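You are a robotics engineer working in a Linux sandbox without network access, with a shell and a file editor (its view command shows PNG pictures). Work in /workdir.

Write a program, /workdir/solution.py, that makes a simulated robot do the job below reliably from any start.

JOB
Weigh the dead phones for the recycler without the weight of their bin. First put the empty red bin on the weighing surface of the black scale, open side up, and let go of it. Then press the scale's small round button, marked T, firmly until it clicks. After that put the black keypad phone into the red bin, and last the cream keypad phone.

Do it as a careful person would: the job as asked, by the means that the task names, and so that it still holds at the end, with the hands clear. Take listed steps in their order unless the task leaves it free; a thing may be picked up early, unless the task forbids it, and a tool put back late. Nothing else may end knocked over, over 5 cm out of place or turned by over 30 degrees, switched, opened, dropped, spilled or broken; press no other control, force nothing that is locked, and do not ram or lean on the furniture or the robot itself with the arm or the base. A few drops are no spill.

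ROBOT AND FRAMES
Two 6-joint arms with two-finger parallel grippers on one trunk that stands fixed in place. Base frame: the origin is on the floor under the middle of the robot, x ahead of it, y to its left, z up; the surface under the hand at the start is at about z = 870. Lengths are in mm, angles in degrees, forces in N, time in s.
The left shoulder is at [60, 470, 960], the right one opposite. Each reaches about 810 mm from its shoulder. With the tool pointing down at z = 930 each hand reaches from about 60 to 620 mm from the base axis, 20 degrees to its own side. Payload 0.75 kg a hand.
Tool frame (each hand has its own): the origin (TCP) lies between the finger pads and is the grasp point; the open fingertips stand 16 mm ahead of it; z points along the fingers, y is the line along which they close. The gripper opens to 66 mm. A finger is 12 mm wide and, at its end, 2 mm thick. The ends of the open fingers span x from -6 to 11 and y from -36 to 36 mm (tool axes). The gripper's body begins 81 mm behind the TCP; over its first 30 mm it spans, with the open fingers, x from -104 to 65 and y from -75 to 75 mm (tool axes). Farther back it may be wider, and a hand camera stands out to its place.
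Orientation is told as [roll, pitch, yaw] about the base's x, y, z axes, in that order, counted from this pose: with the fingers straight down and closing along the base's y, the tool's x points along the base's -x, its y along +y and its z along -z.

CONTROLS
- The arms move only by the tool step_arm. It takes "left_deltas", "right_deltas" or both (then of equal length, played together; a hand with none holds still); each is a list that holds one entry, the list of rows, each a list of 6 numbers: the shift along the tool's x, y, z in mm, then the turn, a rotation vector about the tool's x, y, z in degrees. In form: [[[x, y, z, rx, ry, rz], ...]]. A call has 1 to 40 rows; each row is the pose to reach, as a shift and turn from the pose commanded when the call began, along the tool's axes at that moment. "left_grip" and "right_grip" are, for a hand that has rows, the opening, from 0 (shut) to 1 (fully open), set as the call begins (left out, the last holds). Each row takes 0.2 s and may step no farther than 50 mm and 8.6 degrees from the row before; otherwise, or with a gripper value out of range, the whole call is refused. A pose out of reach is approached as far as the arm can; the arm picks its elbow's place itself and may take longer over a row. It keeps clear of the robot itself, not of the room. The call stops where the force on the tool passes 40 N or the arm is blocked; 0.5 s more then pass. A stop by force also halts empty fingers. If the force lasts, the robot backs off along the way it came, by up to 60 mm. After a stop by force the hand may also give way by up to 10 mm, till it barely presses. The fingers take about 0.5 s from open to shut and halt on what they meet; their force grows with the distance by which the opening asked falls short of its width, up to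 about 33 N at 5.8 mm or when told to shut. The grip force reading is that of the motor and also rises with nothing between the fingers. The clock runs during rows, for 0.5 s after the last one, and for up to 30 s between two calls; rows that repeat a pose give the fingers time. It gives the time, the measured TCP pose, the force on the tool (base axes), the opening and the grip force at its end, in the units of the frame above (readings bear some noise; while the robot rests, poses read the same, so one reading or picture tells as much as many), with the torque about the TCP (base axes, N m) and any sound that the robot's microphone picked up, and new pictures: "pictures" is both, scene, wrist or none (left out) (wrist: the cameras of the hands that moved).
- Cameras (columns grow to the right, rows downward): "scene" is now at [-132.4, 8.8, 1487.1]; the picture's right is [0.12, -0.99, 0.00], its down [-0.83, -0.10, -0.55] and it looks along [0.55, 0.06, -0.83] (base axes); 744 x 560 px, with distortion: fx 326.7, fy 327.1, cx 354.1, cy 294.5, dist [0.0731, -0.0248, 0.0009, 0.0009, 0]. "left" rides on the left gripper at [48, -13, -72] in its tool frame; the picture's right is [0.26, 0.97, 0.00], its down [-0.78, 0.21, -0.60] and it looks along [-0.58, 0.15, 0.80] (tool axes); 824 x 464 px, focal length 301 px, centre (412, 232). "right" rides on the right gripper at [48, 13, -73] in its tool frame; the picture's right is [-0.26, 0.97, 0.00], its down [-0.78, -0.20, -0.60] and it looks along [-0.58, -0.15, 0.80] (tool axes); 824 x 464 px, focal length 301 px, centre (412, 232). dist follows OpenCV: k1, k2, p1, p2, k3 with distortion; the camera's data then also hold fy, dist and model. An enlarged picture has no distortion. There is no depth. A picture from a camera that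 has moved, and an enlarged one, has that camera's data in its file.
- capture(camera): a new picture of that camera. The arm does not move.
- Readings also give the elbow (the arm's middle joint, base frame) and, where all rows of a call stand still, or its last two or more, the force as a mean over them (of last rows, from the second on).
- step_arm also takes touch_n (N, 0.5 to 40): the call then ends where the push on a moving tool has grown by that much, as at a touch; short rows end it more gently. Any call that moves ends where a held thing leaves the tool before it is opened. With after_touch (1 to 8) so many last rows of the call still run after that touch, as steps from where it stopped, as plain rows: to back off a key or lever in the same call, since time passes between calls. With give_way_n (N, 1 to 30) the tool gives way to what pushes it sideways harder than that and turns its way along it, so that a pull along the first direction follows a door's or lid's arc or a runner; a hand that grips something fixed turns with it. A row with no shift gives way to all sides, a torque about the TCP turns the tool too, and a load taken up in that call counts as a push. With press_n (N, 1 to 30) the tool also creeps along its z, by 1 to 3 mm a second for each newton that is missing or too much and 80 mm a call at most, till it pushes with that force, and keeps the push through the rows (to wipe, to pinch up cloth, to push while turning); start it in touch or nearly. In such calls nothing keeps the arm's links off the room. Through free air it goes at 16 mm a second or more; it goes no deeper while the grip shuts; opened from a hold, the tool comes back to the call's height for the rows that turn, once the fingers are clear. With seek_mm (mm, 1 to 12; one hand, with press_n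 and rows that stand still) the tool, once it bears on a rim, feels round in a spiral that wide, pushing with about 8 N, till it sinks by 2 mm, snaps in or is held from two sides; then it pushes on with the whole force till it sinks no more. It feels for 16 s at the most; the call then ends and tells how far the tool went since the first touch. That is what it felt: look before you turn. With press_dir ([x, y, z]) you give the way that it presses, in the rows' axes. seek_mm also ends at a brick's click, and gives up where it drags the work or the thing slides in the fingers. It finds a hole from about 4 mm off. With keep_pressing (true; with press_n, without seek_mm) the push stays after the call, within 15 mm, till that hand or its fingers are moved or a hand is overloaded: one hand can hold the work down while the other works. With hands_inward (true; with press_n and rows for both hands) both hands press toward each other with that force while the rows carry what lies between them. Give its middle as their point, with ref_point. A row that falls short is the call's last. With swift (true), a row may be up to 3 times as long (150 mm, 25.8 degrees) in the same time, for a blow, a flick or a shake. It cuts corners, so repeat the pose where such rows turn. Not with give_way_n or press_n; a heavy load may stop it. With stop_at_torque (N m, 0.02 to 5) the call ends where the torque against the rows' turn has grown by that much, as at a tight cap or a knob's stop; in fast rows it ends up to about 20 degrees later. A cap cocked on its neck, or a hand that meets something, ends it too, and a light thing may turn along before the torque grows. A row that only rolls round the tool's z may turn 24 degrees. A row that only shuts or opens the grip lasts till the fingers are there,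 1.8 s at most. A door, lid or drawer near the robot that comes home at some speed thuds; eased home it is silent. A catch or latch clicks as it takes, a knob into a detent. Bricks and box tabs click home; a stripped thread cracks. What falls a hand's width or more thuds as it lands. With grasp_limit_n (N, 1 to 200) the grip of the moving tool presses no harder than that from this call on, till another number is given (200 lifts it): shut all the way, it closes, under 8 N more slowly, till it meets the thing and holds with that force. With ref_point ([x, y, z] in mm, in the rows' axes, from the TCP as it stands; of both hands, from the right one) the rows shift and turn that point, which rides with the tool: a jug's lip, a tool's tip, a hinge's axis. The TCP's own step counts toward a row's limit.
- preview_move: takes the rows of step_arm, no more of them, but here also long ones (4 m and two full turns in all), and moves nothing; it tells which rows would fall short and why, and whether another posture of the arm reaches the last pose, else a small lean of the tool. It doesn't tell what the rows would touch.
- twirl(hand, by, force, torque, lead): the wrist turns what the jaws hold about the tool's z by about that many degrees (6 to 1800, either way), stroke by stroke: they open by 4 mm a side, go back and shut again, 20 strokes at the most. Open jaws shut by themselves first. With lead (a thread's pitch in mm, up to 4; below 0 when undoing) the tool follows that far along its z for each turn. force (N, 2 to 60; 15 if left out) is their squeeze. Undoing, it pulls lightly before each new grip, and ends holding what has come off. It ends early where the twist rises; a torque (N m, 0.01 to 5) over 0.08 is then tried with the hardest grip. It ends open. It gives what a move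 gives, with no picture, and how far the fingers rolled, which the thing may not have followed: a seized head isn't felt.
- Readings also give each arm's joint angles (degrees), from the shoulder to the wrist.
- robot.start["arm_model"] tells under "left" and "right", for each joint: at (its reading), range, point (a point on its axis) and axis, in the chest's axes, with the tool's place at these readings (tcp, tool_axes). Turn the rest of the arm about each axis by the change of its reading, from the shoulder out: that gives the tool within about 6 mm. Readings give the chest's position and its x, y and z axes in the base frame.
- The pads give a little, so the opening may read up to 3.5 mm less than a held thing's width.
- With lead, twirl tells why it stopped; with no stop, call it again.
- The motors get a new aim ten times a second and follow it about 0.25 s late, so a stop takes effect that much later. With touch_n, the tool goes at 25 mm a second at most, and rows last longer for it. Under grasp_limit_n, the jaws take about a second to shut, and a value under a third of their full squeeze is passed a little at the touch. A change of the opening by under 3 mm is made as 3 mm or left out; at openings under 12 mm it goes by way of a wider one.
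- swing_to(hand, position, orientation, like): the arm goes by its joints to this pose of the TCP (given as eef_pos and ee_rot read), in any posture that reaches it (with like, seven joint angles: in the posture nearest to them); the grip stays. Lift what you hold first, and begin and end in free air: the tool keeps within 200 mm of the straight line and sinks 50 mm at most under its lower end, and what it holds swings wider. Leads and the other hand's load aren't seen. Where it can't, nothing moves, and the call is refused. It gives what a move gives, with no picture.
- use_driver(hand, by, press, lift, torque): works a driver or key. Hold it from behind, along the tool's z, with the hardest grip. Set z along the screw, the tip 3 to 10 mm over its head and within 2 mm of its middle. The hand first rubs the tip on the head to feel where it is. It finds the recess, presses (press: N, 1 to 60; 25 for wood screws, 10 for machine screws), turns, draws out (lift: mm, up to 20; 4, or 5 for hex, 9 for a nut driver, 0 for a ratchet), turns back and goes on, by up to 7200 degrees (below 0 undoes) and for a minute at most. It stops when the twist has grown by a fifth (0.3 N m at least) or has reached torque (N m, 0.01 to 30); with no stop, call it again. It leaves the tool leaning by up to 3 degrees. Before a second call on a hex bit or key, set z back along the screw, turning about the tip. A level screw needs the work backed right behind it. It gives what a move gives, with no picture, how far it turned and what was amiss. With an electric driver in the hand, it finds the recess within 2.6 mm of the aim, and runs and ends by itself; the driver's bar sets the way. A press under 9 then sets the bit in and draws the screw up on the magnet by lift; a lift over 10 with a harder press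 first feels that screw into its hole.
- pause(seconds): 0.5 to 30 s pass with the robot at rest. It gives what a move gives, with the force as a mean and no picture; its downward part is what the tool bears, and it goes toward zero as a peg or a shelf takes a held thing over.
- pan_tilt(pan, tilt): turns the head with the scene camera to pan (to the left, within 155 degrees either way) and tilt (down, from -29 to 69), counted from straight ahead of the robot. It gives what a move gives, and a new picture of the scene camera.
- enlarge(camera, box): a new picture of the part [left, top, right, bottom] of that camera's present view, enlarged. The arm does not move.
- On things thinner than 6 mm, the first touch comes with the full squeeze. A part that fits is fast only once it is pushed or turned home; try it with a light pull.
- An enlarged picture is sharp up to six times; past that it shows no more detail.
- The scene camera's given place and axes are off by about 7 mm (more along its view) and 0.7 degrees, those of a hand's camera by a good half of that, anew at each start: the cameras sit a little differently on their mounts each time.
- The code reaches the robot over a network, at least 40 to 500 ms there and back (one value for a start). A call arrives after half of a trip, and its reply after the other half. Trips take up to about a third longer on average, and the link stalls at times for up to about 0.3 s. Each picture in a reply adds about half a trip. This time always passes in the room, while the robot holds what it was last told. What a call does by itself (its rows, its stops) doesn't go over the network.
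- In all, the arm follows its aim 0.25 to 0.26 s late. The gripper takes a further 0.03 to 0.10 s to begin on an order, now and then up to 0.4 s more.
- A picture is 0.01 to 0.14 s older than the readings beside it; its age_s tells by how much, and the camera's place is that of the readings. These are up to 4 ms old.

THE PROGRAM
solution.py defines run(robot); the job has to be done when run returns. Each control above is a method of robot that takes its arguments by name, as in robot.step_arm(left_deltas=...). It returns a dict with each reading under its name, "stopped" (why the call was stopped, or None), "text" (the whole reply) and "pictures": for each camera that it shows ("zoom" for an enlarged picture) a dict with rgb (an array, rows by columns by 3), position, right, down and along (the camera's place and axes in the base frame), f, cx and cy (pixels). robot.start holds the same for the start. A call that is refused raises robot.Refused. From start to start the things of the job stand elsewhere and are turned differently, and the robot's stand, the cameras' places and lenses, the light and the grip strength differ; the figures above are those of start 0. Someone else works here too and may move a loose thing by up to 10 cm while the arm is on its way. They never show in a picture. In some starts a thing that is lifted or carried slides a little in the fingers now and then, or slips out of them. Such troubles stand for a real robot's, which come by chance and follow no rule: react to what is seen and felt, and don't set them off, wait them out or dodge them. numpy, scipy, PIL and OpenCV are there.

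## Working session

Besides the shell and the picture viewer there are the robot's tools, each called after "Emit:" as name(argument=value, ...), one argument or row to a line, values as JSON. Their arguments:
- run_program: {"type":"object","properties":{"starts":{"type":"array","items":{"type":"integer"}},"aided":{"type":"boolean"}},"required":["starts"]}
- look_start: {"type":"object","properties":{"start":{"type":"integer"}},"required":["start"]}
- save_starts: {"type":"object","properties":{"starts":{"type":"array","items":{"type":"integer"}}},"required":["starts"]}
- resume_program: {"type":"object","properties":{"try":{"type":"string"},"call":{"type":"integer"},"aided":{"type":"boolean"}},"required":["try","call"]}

Start 0 reads:
time_s: 0.0
left_eef_pos: [303.6, 182.3, 1146.0]
left_ee_rot: [0.5, 0.5, 0.0]
left_wrist_force: [-0.8, 0.1, 0.4]
left_torque: [-0.02, -0.06, 0.03]
left_opening: 66.0
left_finger_force: 0.1
left_joint angles: [49.7, 6.9, 0.0, 64.7, 0.1, 109.2, 49.7]
left_elbow: [122.1, 397.9, 1251.1]
right_eef_pos: [283.4, -65.9, 1145.2]
right_ee_rot: [-0.7, 0.3, 0.0]
right_wrist_force: [-0.8, -1.9, -0.8]
right_torque: [0.05, -0.01, -0.01]
right_opening: 66.0
right_finger_force: 0.1
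right_joint angles: [61.1, 33.8, 0.0, 21.9, 0.0, 125.1, 61.0]
right_elbow: [165.0, -280.8, 1176.1]
chest position: [0.1, -0.0, 960.1]
chest axes: [[1.0, 0.0, 0.0], [0.0, 1.0, 0.0], [0.0, 0.0, 1.0]]
head pan, tilt: [6.7, 56.4]
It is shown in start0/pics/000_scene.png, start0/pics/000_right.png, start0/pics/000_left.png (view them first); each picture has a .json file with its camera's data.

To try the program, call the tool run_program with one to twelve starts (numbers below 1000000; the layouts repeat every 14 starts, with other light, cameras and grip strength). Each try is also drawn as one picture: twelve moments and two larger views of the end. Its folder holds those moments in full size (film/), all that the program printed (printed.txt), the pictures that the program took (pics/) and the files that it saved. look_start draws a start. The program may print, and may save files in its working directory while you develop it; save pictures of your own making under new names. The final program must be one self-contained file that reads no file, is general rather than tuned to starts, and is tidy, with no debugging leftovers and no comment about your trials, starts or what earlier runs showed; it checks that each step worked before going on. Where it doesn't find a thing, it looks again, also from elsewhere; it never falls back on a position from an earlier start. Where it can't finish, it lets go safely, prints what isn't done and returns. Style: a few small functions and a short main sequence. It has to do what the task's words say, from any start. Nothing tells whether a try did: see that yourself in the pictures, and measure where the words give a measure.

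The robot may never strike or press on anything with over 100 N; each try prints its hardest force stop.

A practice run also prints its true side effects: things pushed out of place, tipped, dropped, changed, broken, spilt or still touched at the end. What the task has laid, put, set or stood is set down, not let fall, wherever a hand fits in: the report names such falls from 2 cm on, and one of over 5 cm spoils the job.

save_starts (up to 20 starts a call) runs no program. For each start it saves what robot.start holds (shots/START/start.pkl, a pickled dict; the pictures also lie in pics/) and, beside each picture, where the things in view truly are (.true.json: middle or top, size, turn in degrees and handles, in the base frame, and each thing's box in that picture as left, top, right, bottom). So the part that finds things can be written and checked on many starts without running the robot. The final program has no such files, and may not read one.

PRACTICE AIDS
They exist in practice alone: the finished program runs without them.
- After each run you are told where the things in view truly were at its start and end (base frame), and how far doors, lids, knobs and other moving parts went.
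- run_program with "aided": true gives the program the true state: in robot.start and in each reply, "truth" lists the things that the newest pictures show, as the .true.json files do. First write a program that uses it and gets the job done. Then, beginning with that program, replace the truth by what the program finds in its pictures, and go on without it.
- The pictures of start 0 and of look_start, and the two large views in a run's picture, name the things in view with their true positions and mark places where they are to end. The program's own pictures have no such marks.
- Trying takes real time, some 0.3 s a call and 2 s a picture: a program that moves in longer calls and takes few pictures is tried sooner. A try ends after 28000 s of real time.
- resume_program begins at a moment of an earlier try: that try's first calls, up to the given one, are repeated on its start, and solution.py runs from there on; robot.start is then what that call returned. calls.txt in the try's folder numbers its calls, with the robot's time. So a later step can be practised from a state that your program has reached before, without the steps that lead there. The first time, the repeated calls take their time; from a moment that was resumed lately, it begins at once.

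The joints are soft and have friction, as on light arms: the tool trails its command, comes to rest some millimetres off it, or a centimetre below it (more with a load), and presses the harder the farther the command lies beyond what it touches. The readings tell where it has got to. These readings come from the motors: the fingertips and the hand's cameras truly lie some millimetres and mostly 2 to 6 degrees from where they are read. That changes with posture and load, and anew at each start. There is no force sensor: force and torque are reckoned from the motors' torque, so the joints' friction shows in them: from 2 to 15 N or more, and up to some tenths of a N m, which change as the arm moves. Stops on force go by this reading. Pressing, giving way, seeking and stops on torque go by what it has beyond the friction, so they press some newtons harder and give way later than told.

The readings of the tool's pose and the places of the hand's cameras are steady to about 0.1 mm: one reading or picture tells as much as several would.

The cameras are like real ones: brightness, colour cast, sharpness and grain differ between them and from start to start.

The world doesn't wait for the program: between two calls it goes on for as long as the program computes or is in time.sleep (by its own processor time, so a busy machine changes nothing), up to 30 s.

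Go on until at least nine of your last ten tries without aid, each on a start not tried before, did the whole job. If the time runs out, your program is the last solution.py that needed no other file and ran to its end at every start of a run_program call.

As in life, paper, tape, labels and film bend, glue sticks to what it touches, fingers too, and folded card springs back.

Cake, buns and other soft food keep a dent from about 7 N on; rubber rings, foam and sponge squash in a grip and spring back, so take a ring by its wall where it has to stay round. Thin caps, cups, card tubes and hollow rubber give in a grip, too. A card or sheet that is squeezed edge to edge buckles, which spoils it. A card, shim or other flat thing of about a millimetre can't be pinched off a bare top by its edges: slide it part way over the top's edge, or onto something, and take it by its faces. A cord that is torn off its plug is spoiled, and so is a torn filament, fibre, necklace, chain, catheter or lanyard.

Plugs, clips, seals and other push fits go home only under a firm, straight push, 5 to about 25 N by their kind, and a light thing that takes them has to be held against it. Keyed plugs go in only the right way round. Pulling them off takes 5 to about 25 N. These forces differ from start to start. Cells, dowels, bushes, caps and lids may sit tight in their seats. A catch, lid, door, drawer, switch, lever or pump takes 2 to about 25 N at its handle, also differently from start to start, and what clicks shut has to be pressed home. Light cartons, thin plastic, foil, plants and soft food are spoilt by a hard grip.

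```bash
cd /workdir; ls -laR . | head -50; cat start0/pics/*.json; nproc; free -g; python3 -c "import cv2, scipy, numpy; print(cv2.__version__, scipy.__version__, numpy.__version__)"; python3 --version
```

```text
.:
total 16
drwxr-xr-x  4 agent agent 4096 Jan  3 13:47 .
drwxr-xr-x 22 root  root  4096 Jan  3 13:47 ..
drwxr-xr-x  2 agent agent 4096 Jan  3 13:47 pics
drwxr-xr-x  3 agent agent 4096 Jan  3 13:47 start0

./pics:
total 8
drwxr-xr-x 2 agent agent 4096 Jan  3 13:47 .
drwxr-xr-x 4 agent agent 4096 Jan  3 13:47 ..

./start0:
total 12
drwxr-xr-x 3 agent agent 4096 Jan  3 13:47 .
drwxr-xr-x 4 agent agent 4096 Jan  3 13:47 ..
drwxr-xr-x 2 agent agent 4096 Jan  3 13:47 pics

./start0/pics:
total 1552
drwxr-xr-x 2 agent agent   4096 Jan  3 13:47 .
drwxr-xr-x 3 agent agent   4096 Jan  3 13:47 ..
-rw-r--r-- 1 agent agent    194 Jan  1  1970 000_left.json
-rw-r--r-- 1 agent agent 535125 Jan  1  1970 000_left.png
-rw-r--r-- 1 agent agent    197 Jan  1  1970 000_right.json
-rw-r--r-- 1 agent agent 458486 Jan  1  1970 000_right.png
-rw-r--r-- 1 agent agent    273 Jan  1  1970 000_scene.json
-rw-r--r-- 1 agent agent 570509 Jan  1  1970 000_scene.png
{"position": [255.7, 168.8, 1217.4], "right": [-0.2567, 0.9664, 0.0114], "down": [0.7813, 0.2006, 0.591], "along": [0.569, 0.1607, -0.8066], "f": 301.4, "cx": 412.0, "cy": 232.0, "age_s": 0.034}{"position": [234.8, -52.6, 1217.5], "right": [0.2543, 0.9671, -0.012], "down": [0.7798, -0.1976, 0.5941], "along": [0.5721, -0.1604, -0.8043], "f": 301.4, "cx": 412.0, "cy": 232.0, "age_s": 0.052}{"position": [-132.4, 8.8, 1487.1], "right": [0.1166, -0.9932, 0.0], "down": [-0.8272, -0.0971, -0.5535], "along": [0.5497, 0.0645, -0.8329], "f": 326.7, "cx": 354.1, "cy": 294.5, "fy": 327.1, "dist": [0.0731, -0.0248, 0.0009, 0.0009, 0], "model":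 "radial", "age_s": 0.048}2
               total        used        free      shared  buff/cache   available
Mem:               3           0           3           0           0           3
Swap:              0           0           0
4.12.0 1.16.1 2.3.5
Python 3.13.15
```

View /workdir/start0/pics/000_scene.png

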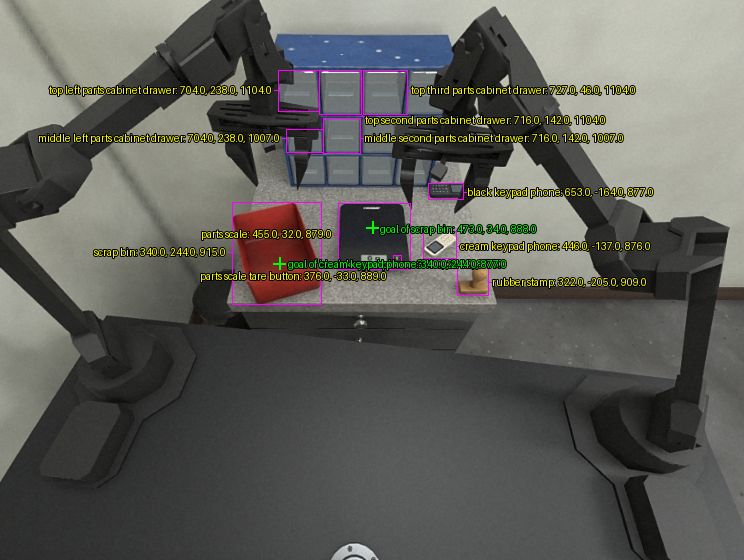

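View /workdir/start0/pics/000_right.png

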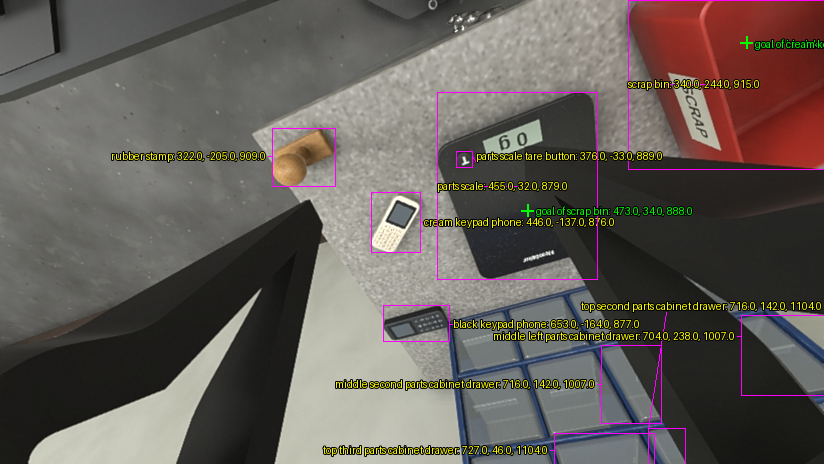

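View /workdir/start0/pics/000_left.png

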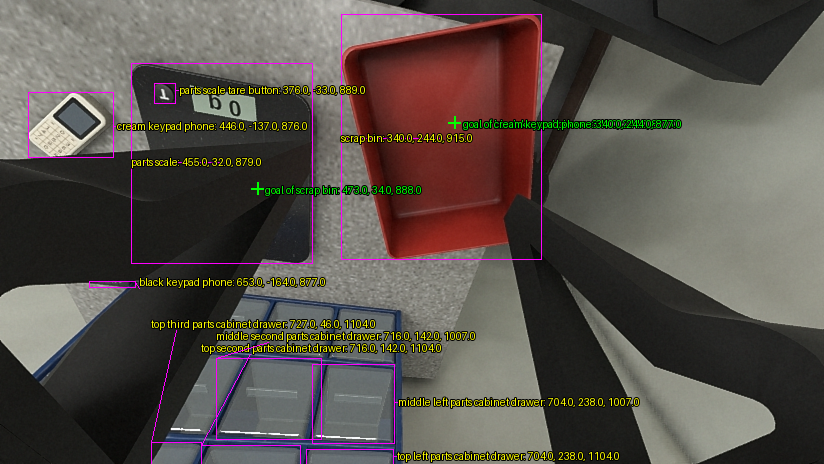

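Emit:
save_starts(
  starts=[0,1,2,3,4,5,6,7,8,9,10,11,12,13,14,15,16,17,18,19],
)

```text
shots/0: start.pkl, pics/000_scene.true.json, pics/000_right.true.json, pics/000_left.true.json
shots/1: start.pkl, pics/000_scene.true.json, pics/000_right.true.json, pics/000_left.true.json
shots/2: start.pkl, pics/000_scene.true.json, pics/000_right.true.json, pics/000_left.true.json
shots/3: start.pkl, pics/000_scene.true.json, pics/000_right.true.json, pics/000_left.true.json
shots/4: start.pkl, pics/000_scene.true.json, pics/000_right.true.json, pics/000_left.true.json
shots/5: start.pkl, pics/000_scene.true.json, pics/000_right.true.json, pics/000_left.true.json
shots/6: start.pkl, pics/000_scene.true.json, pics/000_right.true.json, pics/000_left.true.json
shots/7: start.pkl, pics/000_scene.true.json, pics/000_right.true.json, pics/000_left.true.json
shots/8: start.pkl, pics/000_scene.true.json, pics/000_right.true.json, pics/000_left.true.json
shots/9: start.pkl, pics/000_scene.true.json, pics/000_right.true.json, pics/000_left.true.json
shots/10: start.pkl, pics/000_scene.true.json, pics/000_right.true.json, pics/000_left.true.json
shots/11: start.pkl, pics/000_scene.true.json, pics/000_right.true.json, pics/000_left.true.json
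shots/12: start.pkl, pics/000_scene.true.json, pics/000_right.true.json, pics/000_left.true.json
shots/13: start.pkl, pics/000_scene.true.json, pics/000_right.true.json, pics/000_left.true.json
shots/14: start.pkl, pics/000_scene.true.json, pics/000_right.true.json, pics/000_left.true.json
shots/15: start.pkl, pics/000_scene.true.json, pics/000_right.true.json, pics/000_left.true.json
shots/16: start.pkl, pics/000_scene.true.json, pics/000_right.true.json, pics/000_left.true.json
shots/17: start.pkl, pics/000_scene.true.json, pics/000_right.true.json, pics/000_left.true.json
shots/18: start.pkl, pics/000_scene.true.json, pics/000_right.true.json, pics/000_left.true.json
shots/19: start.pkl, pics/000_scene.true.json, pics/000_right.true.json, pics/000_left.true.json
```

```bash
cd /workdir; ls shots/0 shots/0/pics; cat shots/0/pics/000_scene.true.json; echo; python3 -c "
import pickle
s=pickle.load(open('shots/0/start.pkl','rb'))
for k,v in s.items():
    if k=='pictures':
        for c,p in v.items():
            print(c,{a:(b.shape if a=='rgb' else b) for a,b in p.items()})
    else: print(k,repr(v))
"
```

```text
shots/0:
pics
start.pkl

shots/0/pics:
000_left.json
000_left.png
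000_left.true.json
000_right.json
000_right.png
000_right.true.json
000_scene.json
000_scene.png
000_scene.true.json
{"time_s": 0.0, "things": [{"name": "scrap bin", "centre": [340.0, 244.0, 915.0], "size": [200.0, 150.0, 90.0], "yaw": -154.0, "tilt": 0, "foot_top_z": [870.0, 960.0], "box": [232, 202, 321, 304]}, {"name": "parts scale pan", "top": [473.0, 34.0, 888.0], "size": [146.0, 140.0], "yaw": -83.0}, {"name": "parts scale tare button", "centre": [376.0, -33.0, 889.0], "handles": [[376.0, -33.0, 891.0]], "moves": "slides", "axis": [0.0, 0.0, -1.0], "now": -0.0, "shut_open": [0.0, 2.0], "box": [393, 255, 401, 262]}, {"name": "black keypad phone", "centre": [653.0, -164.0, 877.0], "size": [47.0, 108.0, 14.0], "yaw": -173.0, "tilt": 0, "foot_top_z": [870.0, 884.0], "box": [428, 183, 463, 199]}, {"name": "cream keypad phone", "centre": [446.0, -137.0, 876.0], "size": [36.0, 90.0, 12.0], "yaw": 48.0, "tilt": 0, "foot_top_z": [870.0, 882.0], "box": [423, 231, 456, 258]}, {"name": "rubber stamp", "centre": [322.0, -205.0, 909.0], "size": [62.0, 32.0, 78.0], "yaw": 99.0, "tilt": 0, "foot_top_z": [870.0, 948.0], "handles": [[322.0, -205.0, 931.0]], "box": [457, 266, 488, 295]}, {"name": "parts scale", "centre": [455.0, 32.0, 879.0], "size": [170.0, 220.0, 18.0], "yaw": -83.0, "tilt": 0, "foot_top_z": [870.0, 888.0], "box": [338, 203, 410, 269]}, {"name": "top left parts cabinet drawer", "centre": [704.0, 238.0, 1104.0], "handles": [[622.0, 228.0, 1121.0]], "moves": "slides", "axis": [-0.99, -0.12, 0.0], "now": 0.0, "shut_open": [0.0, 125.0], "box": [278, 70, 319, 111]}, {"name": "top second parts cabinet drawer", "centre": [716.0, 142.0, 1104.0], "handles": [[633.0, 132.0, 1121.0]], "moves": "slides", "axis": [-0.99, -0.12, 0.0], "now": 0.0, "shut_open": [0.0, 125.0], "box":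 [319, 70, 361, 114]}, {"name": "middle left parts cabinet drawer", "centre": [704.0, 238.0, 1007.0], "handles": [[622.0, 228.0, 1024.0]], "moves": "slides", "axis": [-0.99, -0.12, 0.0], "now": 0.0, "shut_open": [0.0, 125.0], "box": [286, 129, 323, 152]}, {"name": "middle second parts cabinet drawer", "centre": [716.0, 142.0, 1007.0], "handles": [[633.0, 132.0, 1024.0]], "moves": "slides", "axis": [-0.99, -0.12, 0.0], "now": 0.0, "shut_open": [0.0, 125.0], "box": [323, 118, 360, 153]}, {"name": "top third parts cabinet drawer", "centre": [727.0, 46.0, 1104.0], "handles": [[644.0, 36.0, 1121.0]], "moves": "slides", "axis": [-0.99, -0.12, 0.0], "now": 0.0, "shut_open": [0.0, 125.0], "box": [363, 70, 407, 114]}]}
stopped None
text 'time_s: 0.0\nleft_eef_pos: [303.6, 182.3, 1146.0]\nleft_ee_rot: [0.5, 0.5, 0.0]\nleft_wrist_force: [-0.8, 0.1, 0.4]\nleft_torque: [-0.02, -0.06, 0.03]\nleft_opening: 66.0\nleft_finger_force: 0.1\nleft_joint angles: [49.7, 6.9, 0.0, 64.7, 0.1, 109.2, 49.7]\nleft_elbow: [122.1, 397.9, 1251.1]\nright_eef_pos: [283.4, -65.9, 1145.2]\nright_ee_rot: [-0.7, 0.3, 0.0]\nright_wrist_force: [-0.8, -1.9, -0.8]\nright_torque: [0.05, -0.01, -0.01]\nright_opening: 66.0\nright_finger_force: 0.1\nright_joint angles: [61.1, 33.8, 0.0, 21.9, 0.0, 125.1, 61.0]\nright_elbow: [165.0, -280.8, 1176.1]\nchest position: [0.1, -0.0, 960.1]\nchest axes: [[1.0, 0.0, 0.0], [0.0, 1.0, 0.0], [0.0, 0.0, 1.0]]\nhead pan, tilt: [6.7, 56.4]'
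time_s 0.0
left_eef_pos [303.6, 182.3, 1146.0]
left_ee_rot [0.5, 0.5, 0.0]
left_wrist_force [-0.8, 0.1, 0.4]
left_torque [-0.02, -0.06, 0.03]
left_opening 66.0
left_finger_force 0.1
left_joint angles [49.7, 6.9, 0.0, 64.7, 0.1, 109.2, 49.7]
left_elbow [122.1, 397.9, 1251.1]
right_eef_pos [283.4, -65.9, 1145.2]
right_ee_rot [-0.7, 0.3, 0.0]
right_wrist_force [-0.8, -1.9, -0.8]
right_torque [0.05, -0.01, -0.01]
right_opening 66.0
right_finger_force 0.1
right_joint angles [61.1, 33.8, 0.0, 21.9, 0.0, 125.1, 61.0]
right_elbow [165.0, -280.8, 1176.1]
chest position [0.1, -0.0, 960.1]
chest axes [[1.0, 0.0, 0.0], [0.0, 1.0, 0.0], [0.0, 0.0, 1.0]]
head pan, tilt [6.7, 56.4]
scene {'position': array([-132.4,    8.8, 1487.1]), 'right': array([ 0.1166, -0.9932,  0.    ]), 'down': array([-0.8272, -0.0971, -0.5535]), 'along': array([ 0.5497,  0.0645, -0.8329]), 'f': 326.7, 'cx': 354.1, 'cy': 294.5, 'fy': 327.1, 'dist': array([ 0.0731, -0.0248,  0.0009,  0.0009,  0.    ]), 'model': 'radial', 'age_s': 0.048, 'rgb': (560, 744, 3)}
right {'position': array([ 234.8,  -52.6, 1217.5]), 'right': array([ 0.2543,  0.9671, -0.012 ]), 'down': array([ 0.7798, -0.1976,  0.5941]), 'along': array([ 0.5721, -0.1604, -0.8043]), 'f': 301.4, 'cx': 412.0, 'cy': 232.0, 'age_s': 0.052, 'rgb': (464, 824, 3)}
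left {'position': array([ 255.7,  168.8, 1217.4]), 'right': array([-0.2567,  0.9664,  0.0114]), 'down': array([0.7813, 0.2006, 0.591 ]), 'along': array([ 0.569 ,  0.1607, -0.8066]), 'f': 301.4, 'cx': 412.0, 'cy': 232.0, 'age_s': 0.034, 'rgb': (464, 824, 3)}
arm_model {'left': {'at': [49.67, 6.88, 0.0, 64.66, 0.14, 109.21, 49.66], 'range': [[-175.0, 175.0], [-104.0, 70.0], [0.0, 0.0], [2.0, 178.0], [-175.0, 175.0], [-105.0, 126.0], [-175.0, 175.0]], 'point': [[60.0, 470.0, -48.1], [60.0, 470.0, 0.0], [60.0, 470.0, 0.0], [121.5, 397.5, 290.7], [244.3, 252.9, 354.0], [305.7, 180.6, 385.7], [304.6, 181.5, 281.0]], 'axis': [[0.0, 0.0, -1.0], [0.7623, 0.6472, 0.0], [0.0, 0.0, 0.0], [0.7623, 0.6472, 0.0], [-0.6139, 0.7231, -0.3166], [0.7628, 0.6466, -0.0024], [0.0102, -0.0084, 0.9999]], 'slides': [False, False, False, False, False, False, False], 'tcp': [303.7, 182.3, 186.0], 'tool_axes': [[-1.0, 0.0002, 0.0094], [0.0002, 1.0, 0.0084], [-0.0094, 0.0084, -0.9999]]}, 'right': {'at': [61.08, 33.83, 0.0, 21.91, 0.0, 125.05, 60.99], 'range': [[-175.0, 175.0], [-104.0, 70.0], [0.0, 0.0], [2.0, 178.0], [-175.0, 175.0], [-105.0, 126.0], [-175.0, 175.0]], 'point': [[60.0, -470.0, -48.0], [60.0, -470.0, 0.0], [60.0, -470.0, 0.0], [164.7, -280.5, 216.1], [244.6, -135.8, 328.7], [284.6, -63.5, 385.0], [283.9, -64.8, 280.2]], 'axis': [[0.0, 0.0, 1.0], [-0.8753, 0.4836, 0.0], [0.0, 0.0, 0.0], [-0.8753, 0.4836, 0.0], [0.3997, 0.7234, 0.563], [-0.8753, 0.4836, 0.0], [-0.0067, -0.0121, -0.9999]], 'slides': [False, False, False, False, False, False, False], 'tcp': [283.3, -65.9, 185.2], 'tool_axes': [[-1.0, -0.0008, 0.0059], [-0.0008, 0.9999, -0.0121], [-0.0059, -0.0121, -0.9999]]}}
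```

```bash
cd /workdir; cat > mont.py <<'E'
import sys, cv2, numpy as np
def mont(ims, cols, labels=None):
    h=max(i.shape[0] for i in ims); w=max(i.shape[1] for i in ims)
    rows=(len(ims)+cols-1)//cols
    M=np.zeros((rows*h,cols*w,3),np.uint8)
    for k,i in enumerate(ims):
        i=i.copy()
        if labels: cv2.putText(i,str(labels[k]),(5,20),0,0.7,(0,255,255),2)
        M[k//cols*h:k//cols*h+i.shape[0],k%cols*w:k%cols*w+i.shape[1]]=i
    return M
E
mkdir -p v; python3 -c "
from mont import *
for a,r in enumerate([range(0,6),range(6,12),range(12,18)]):
    ims=[cv2.imread(f'shots/{i}/pics/000_scene.png') for i in r]
    cv2.imwrite(f'v/m{a}.jpg',mont(ims,3,list(r)))
"
```

```text
(no output)
```

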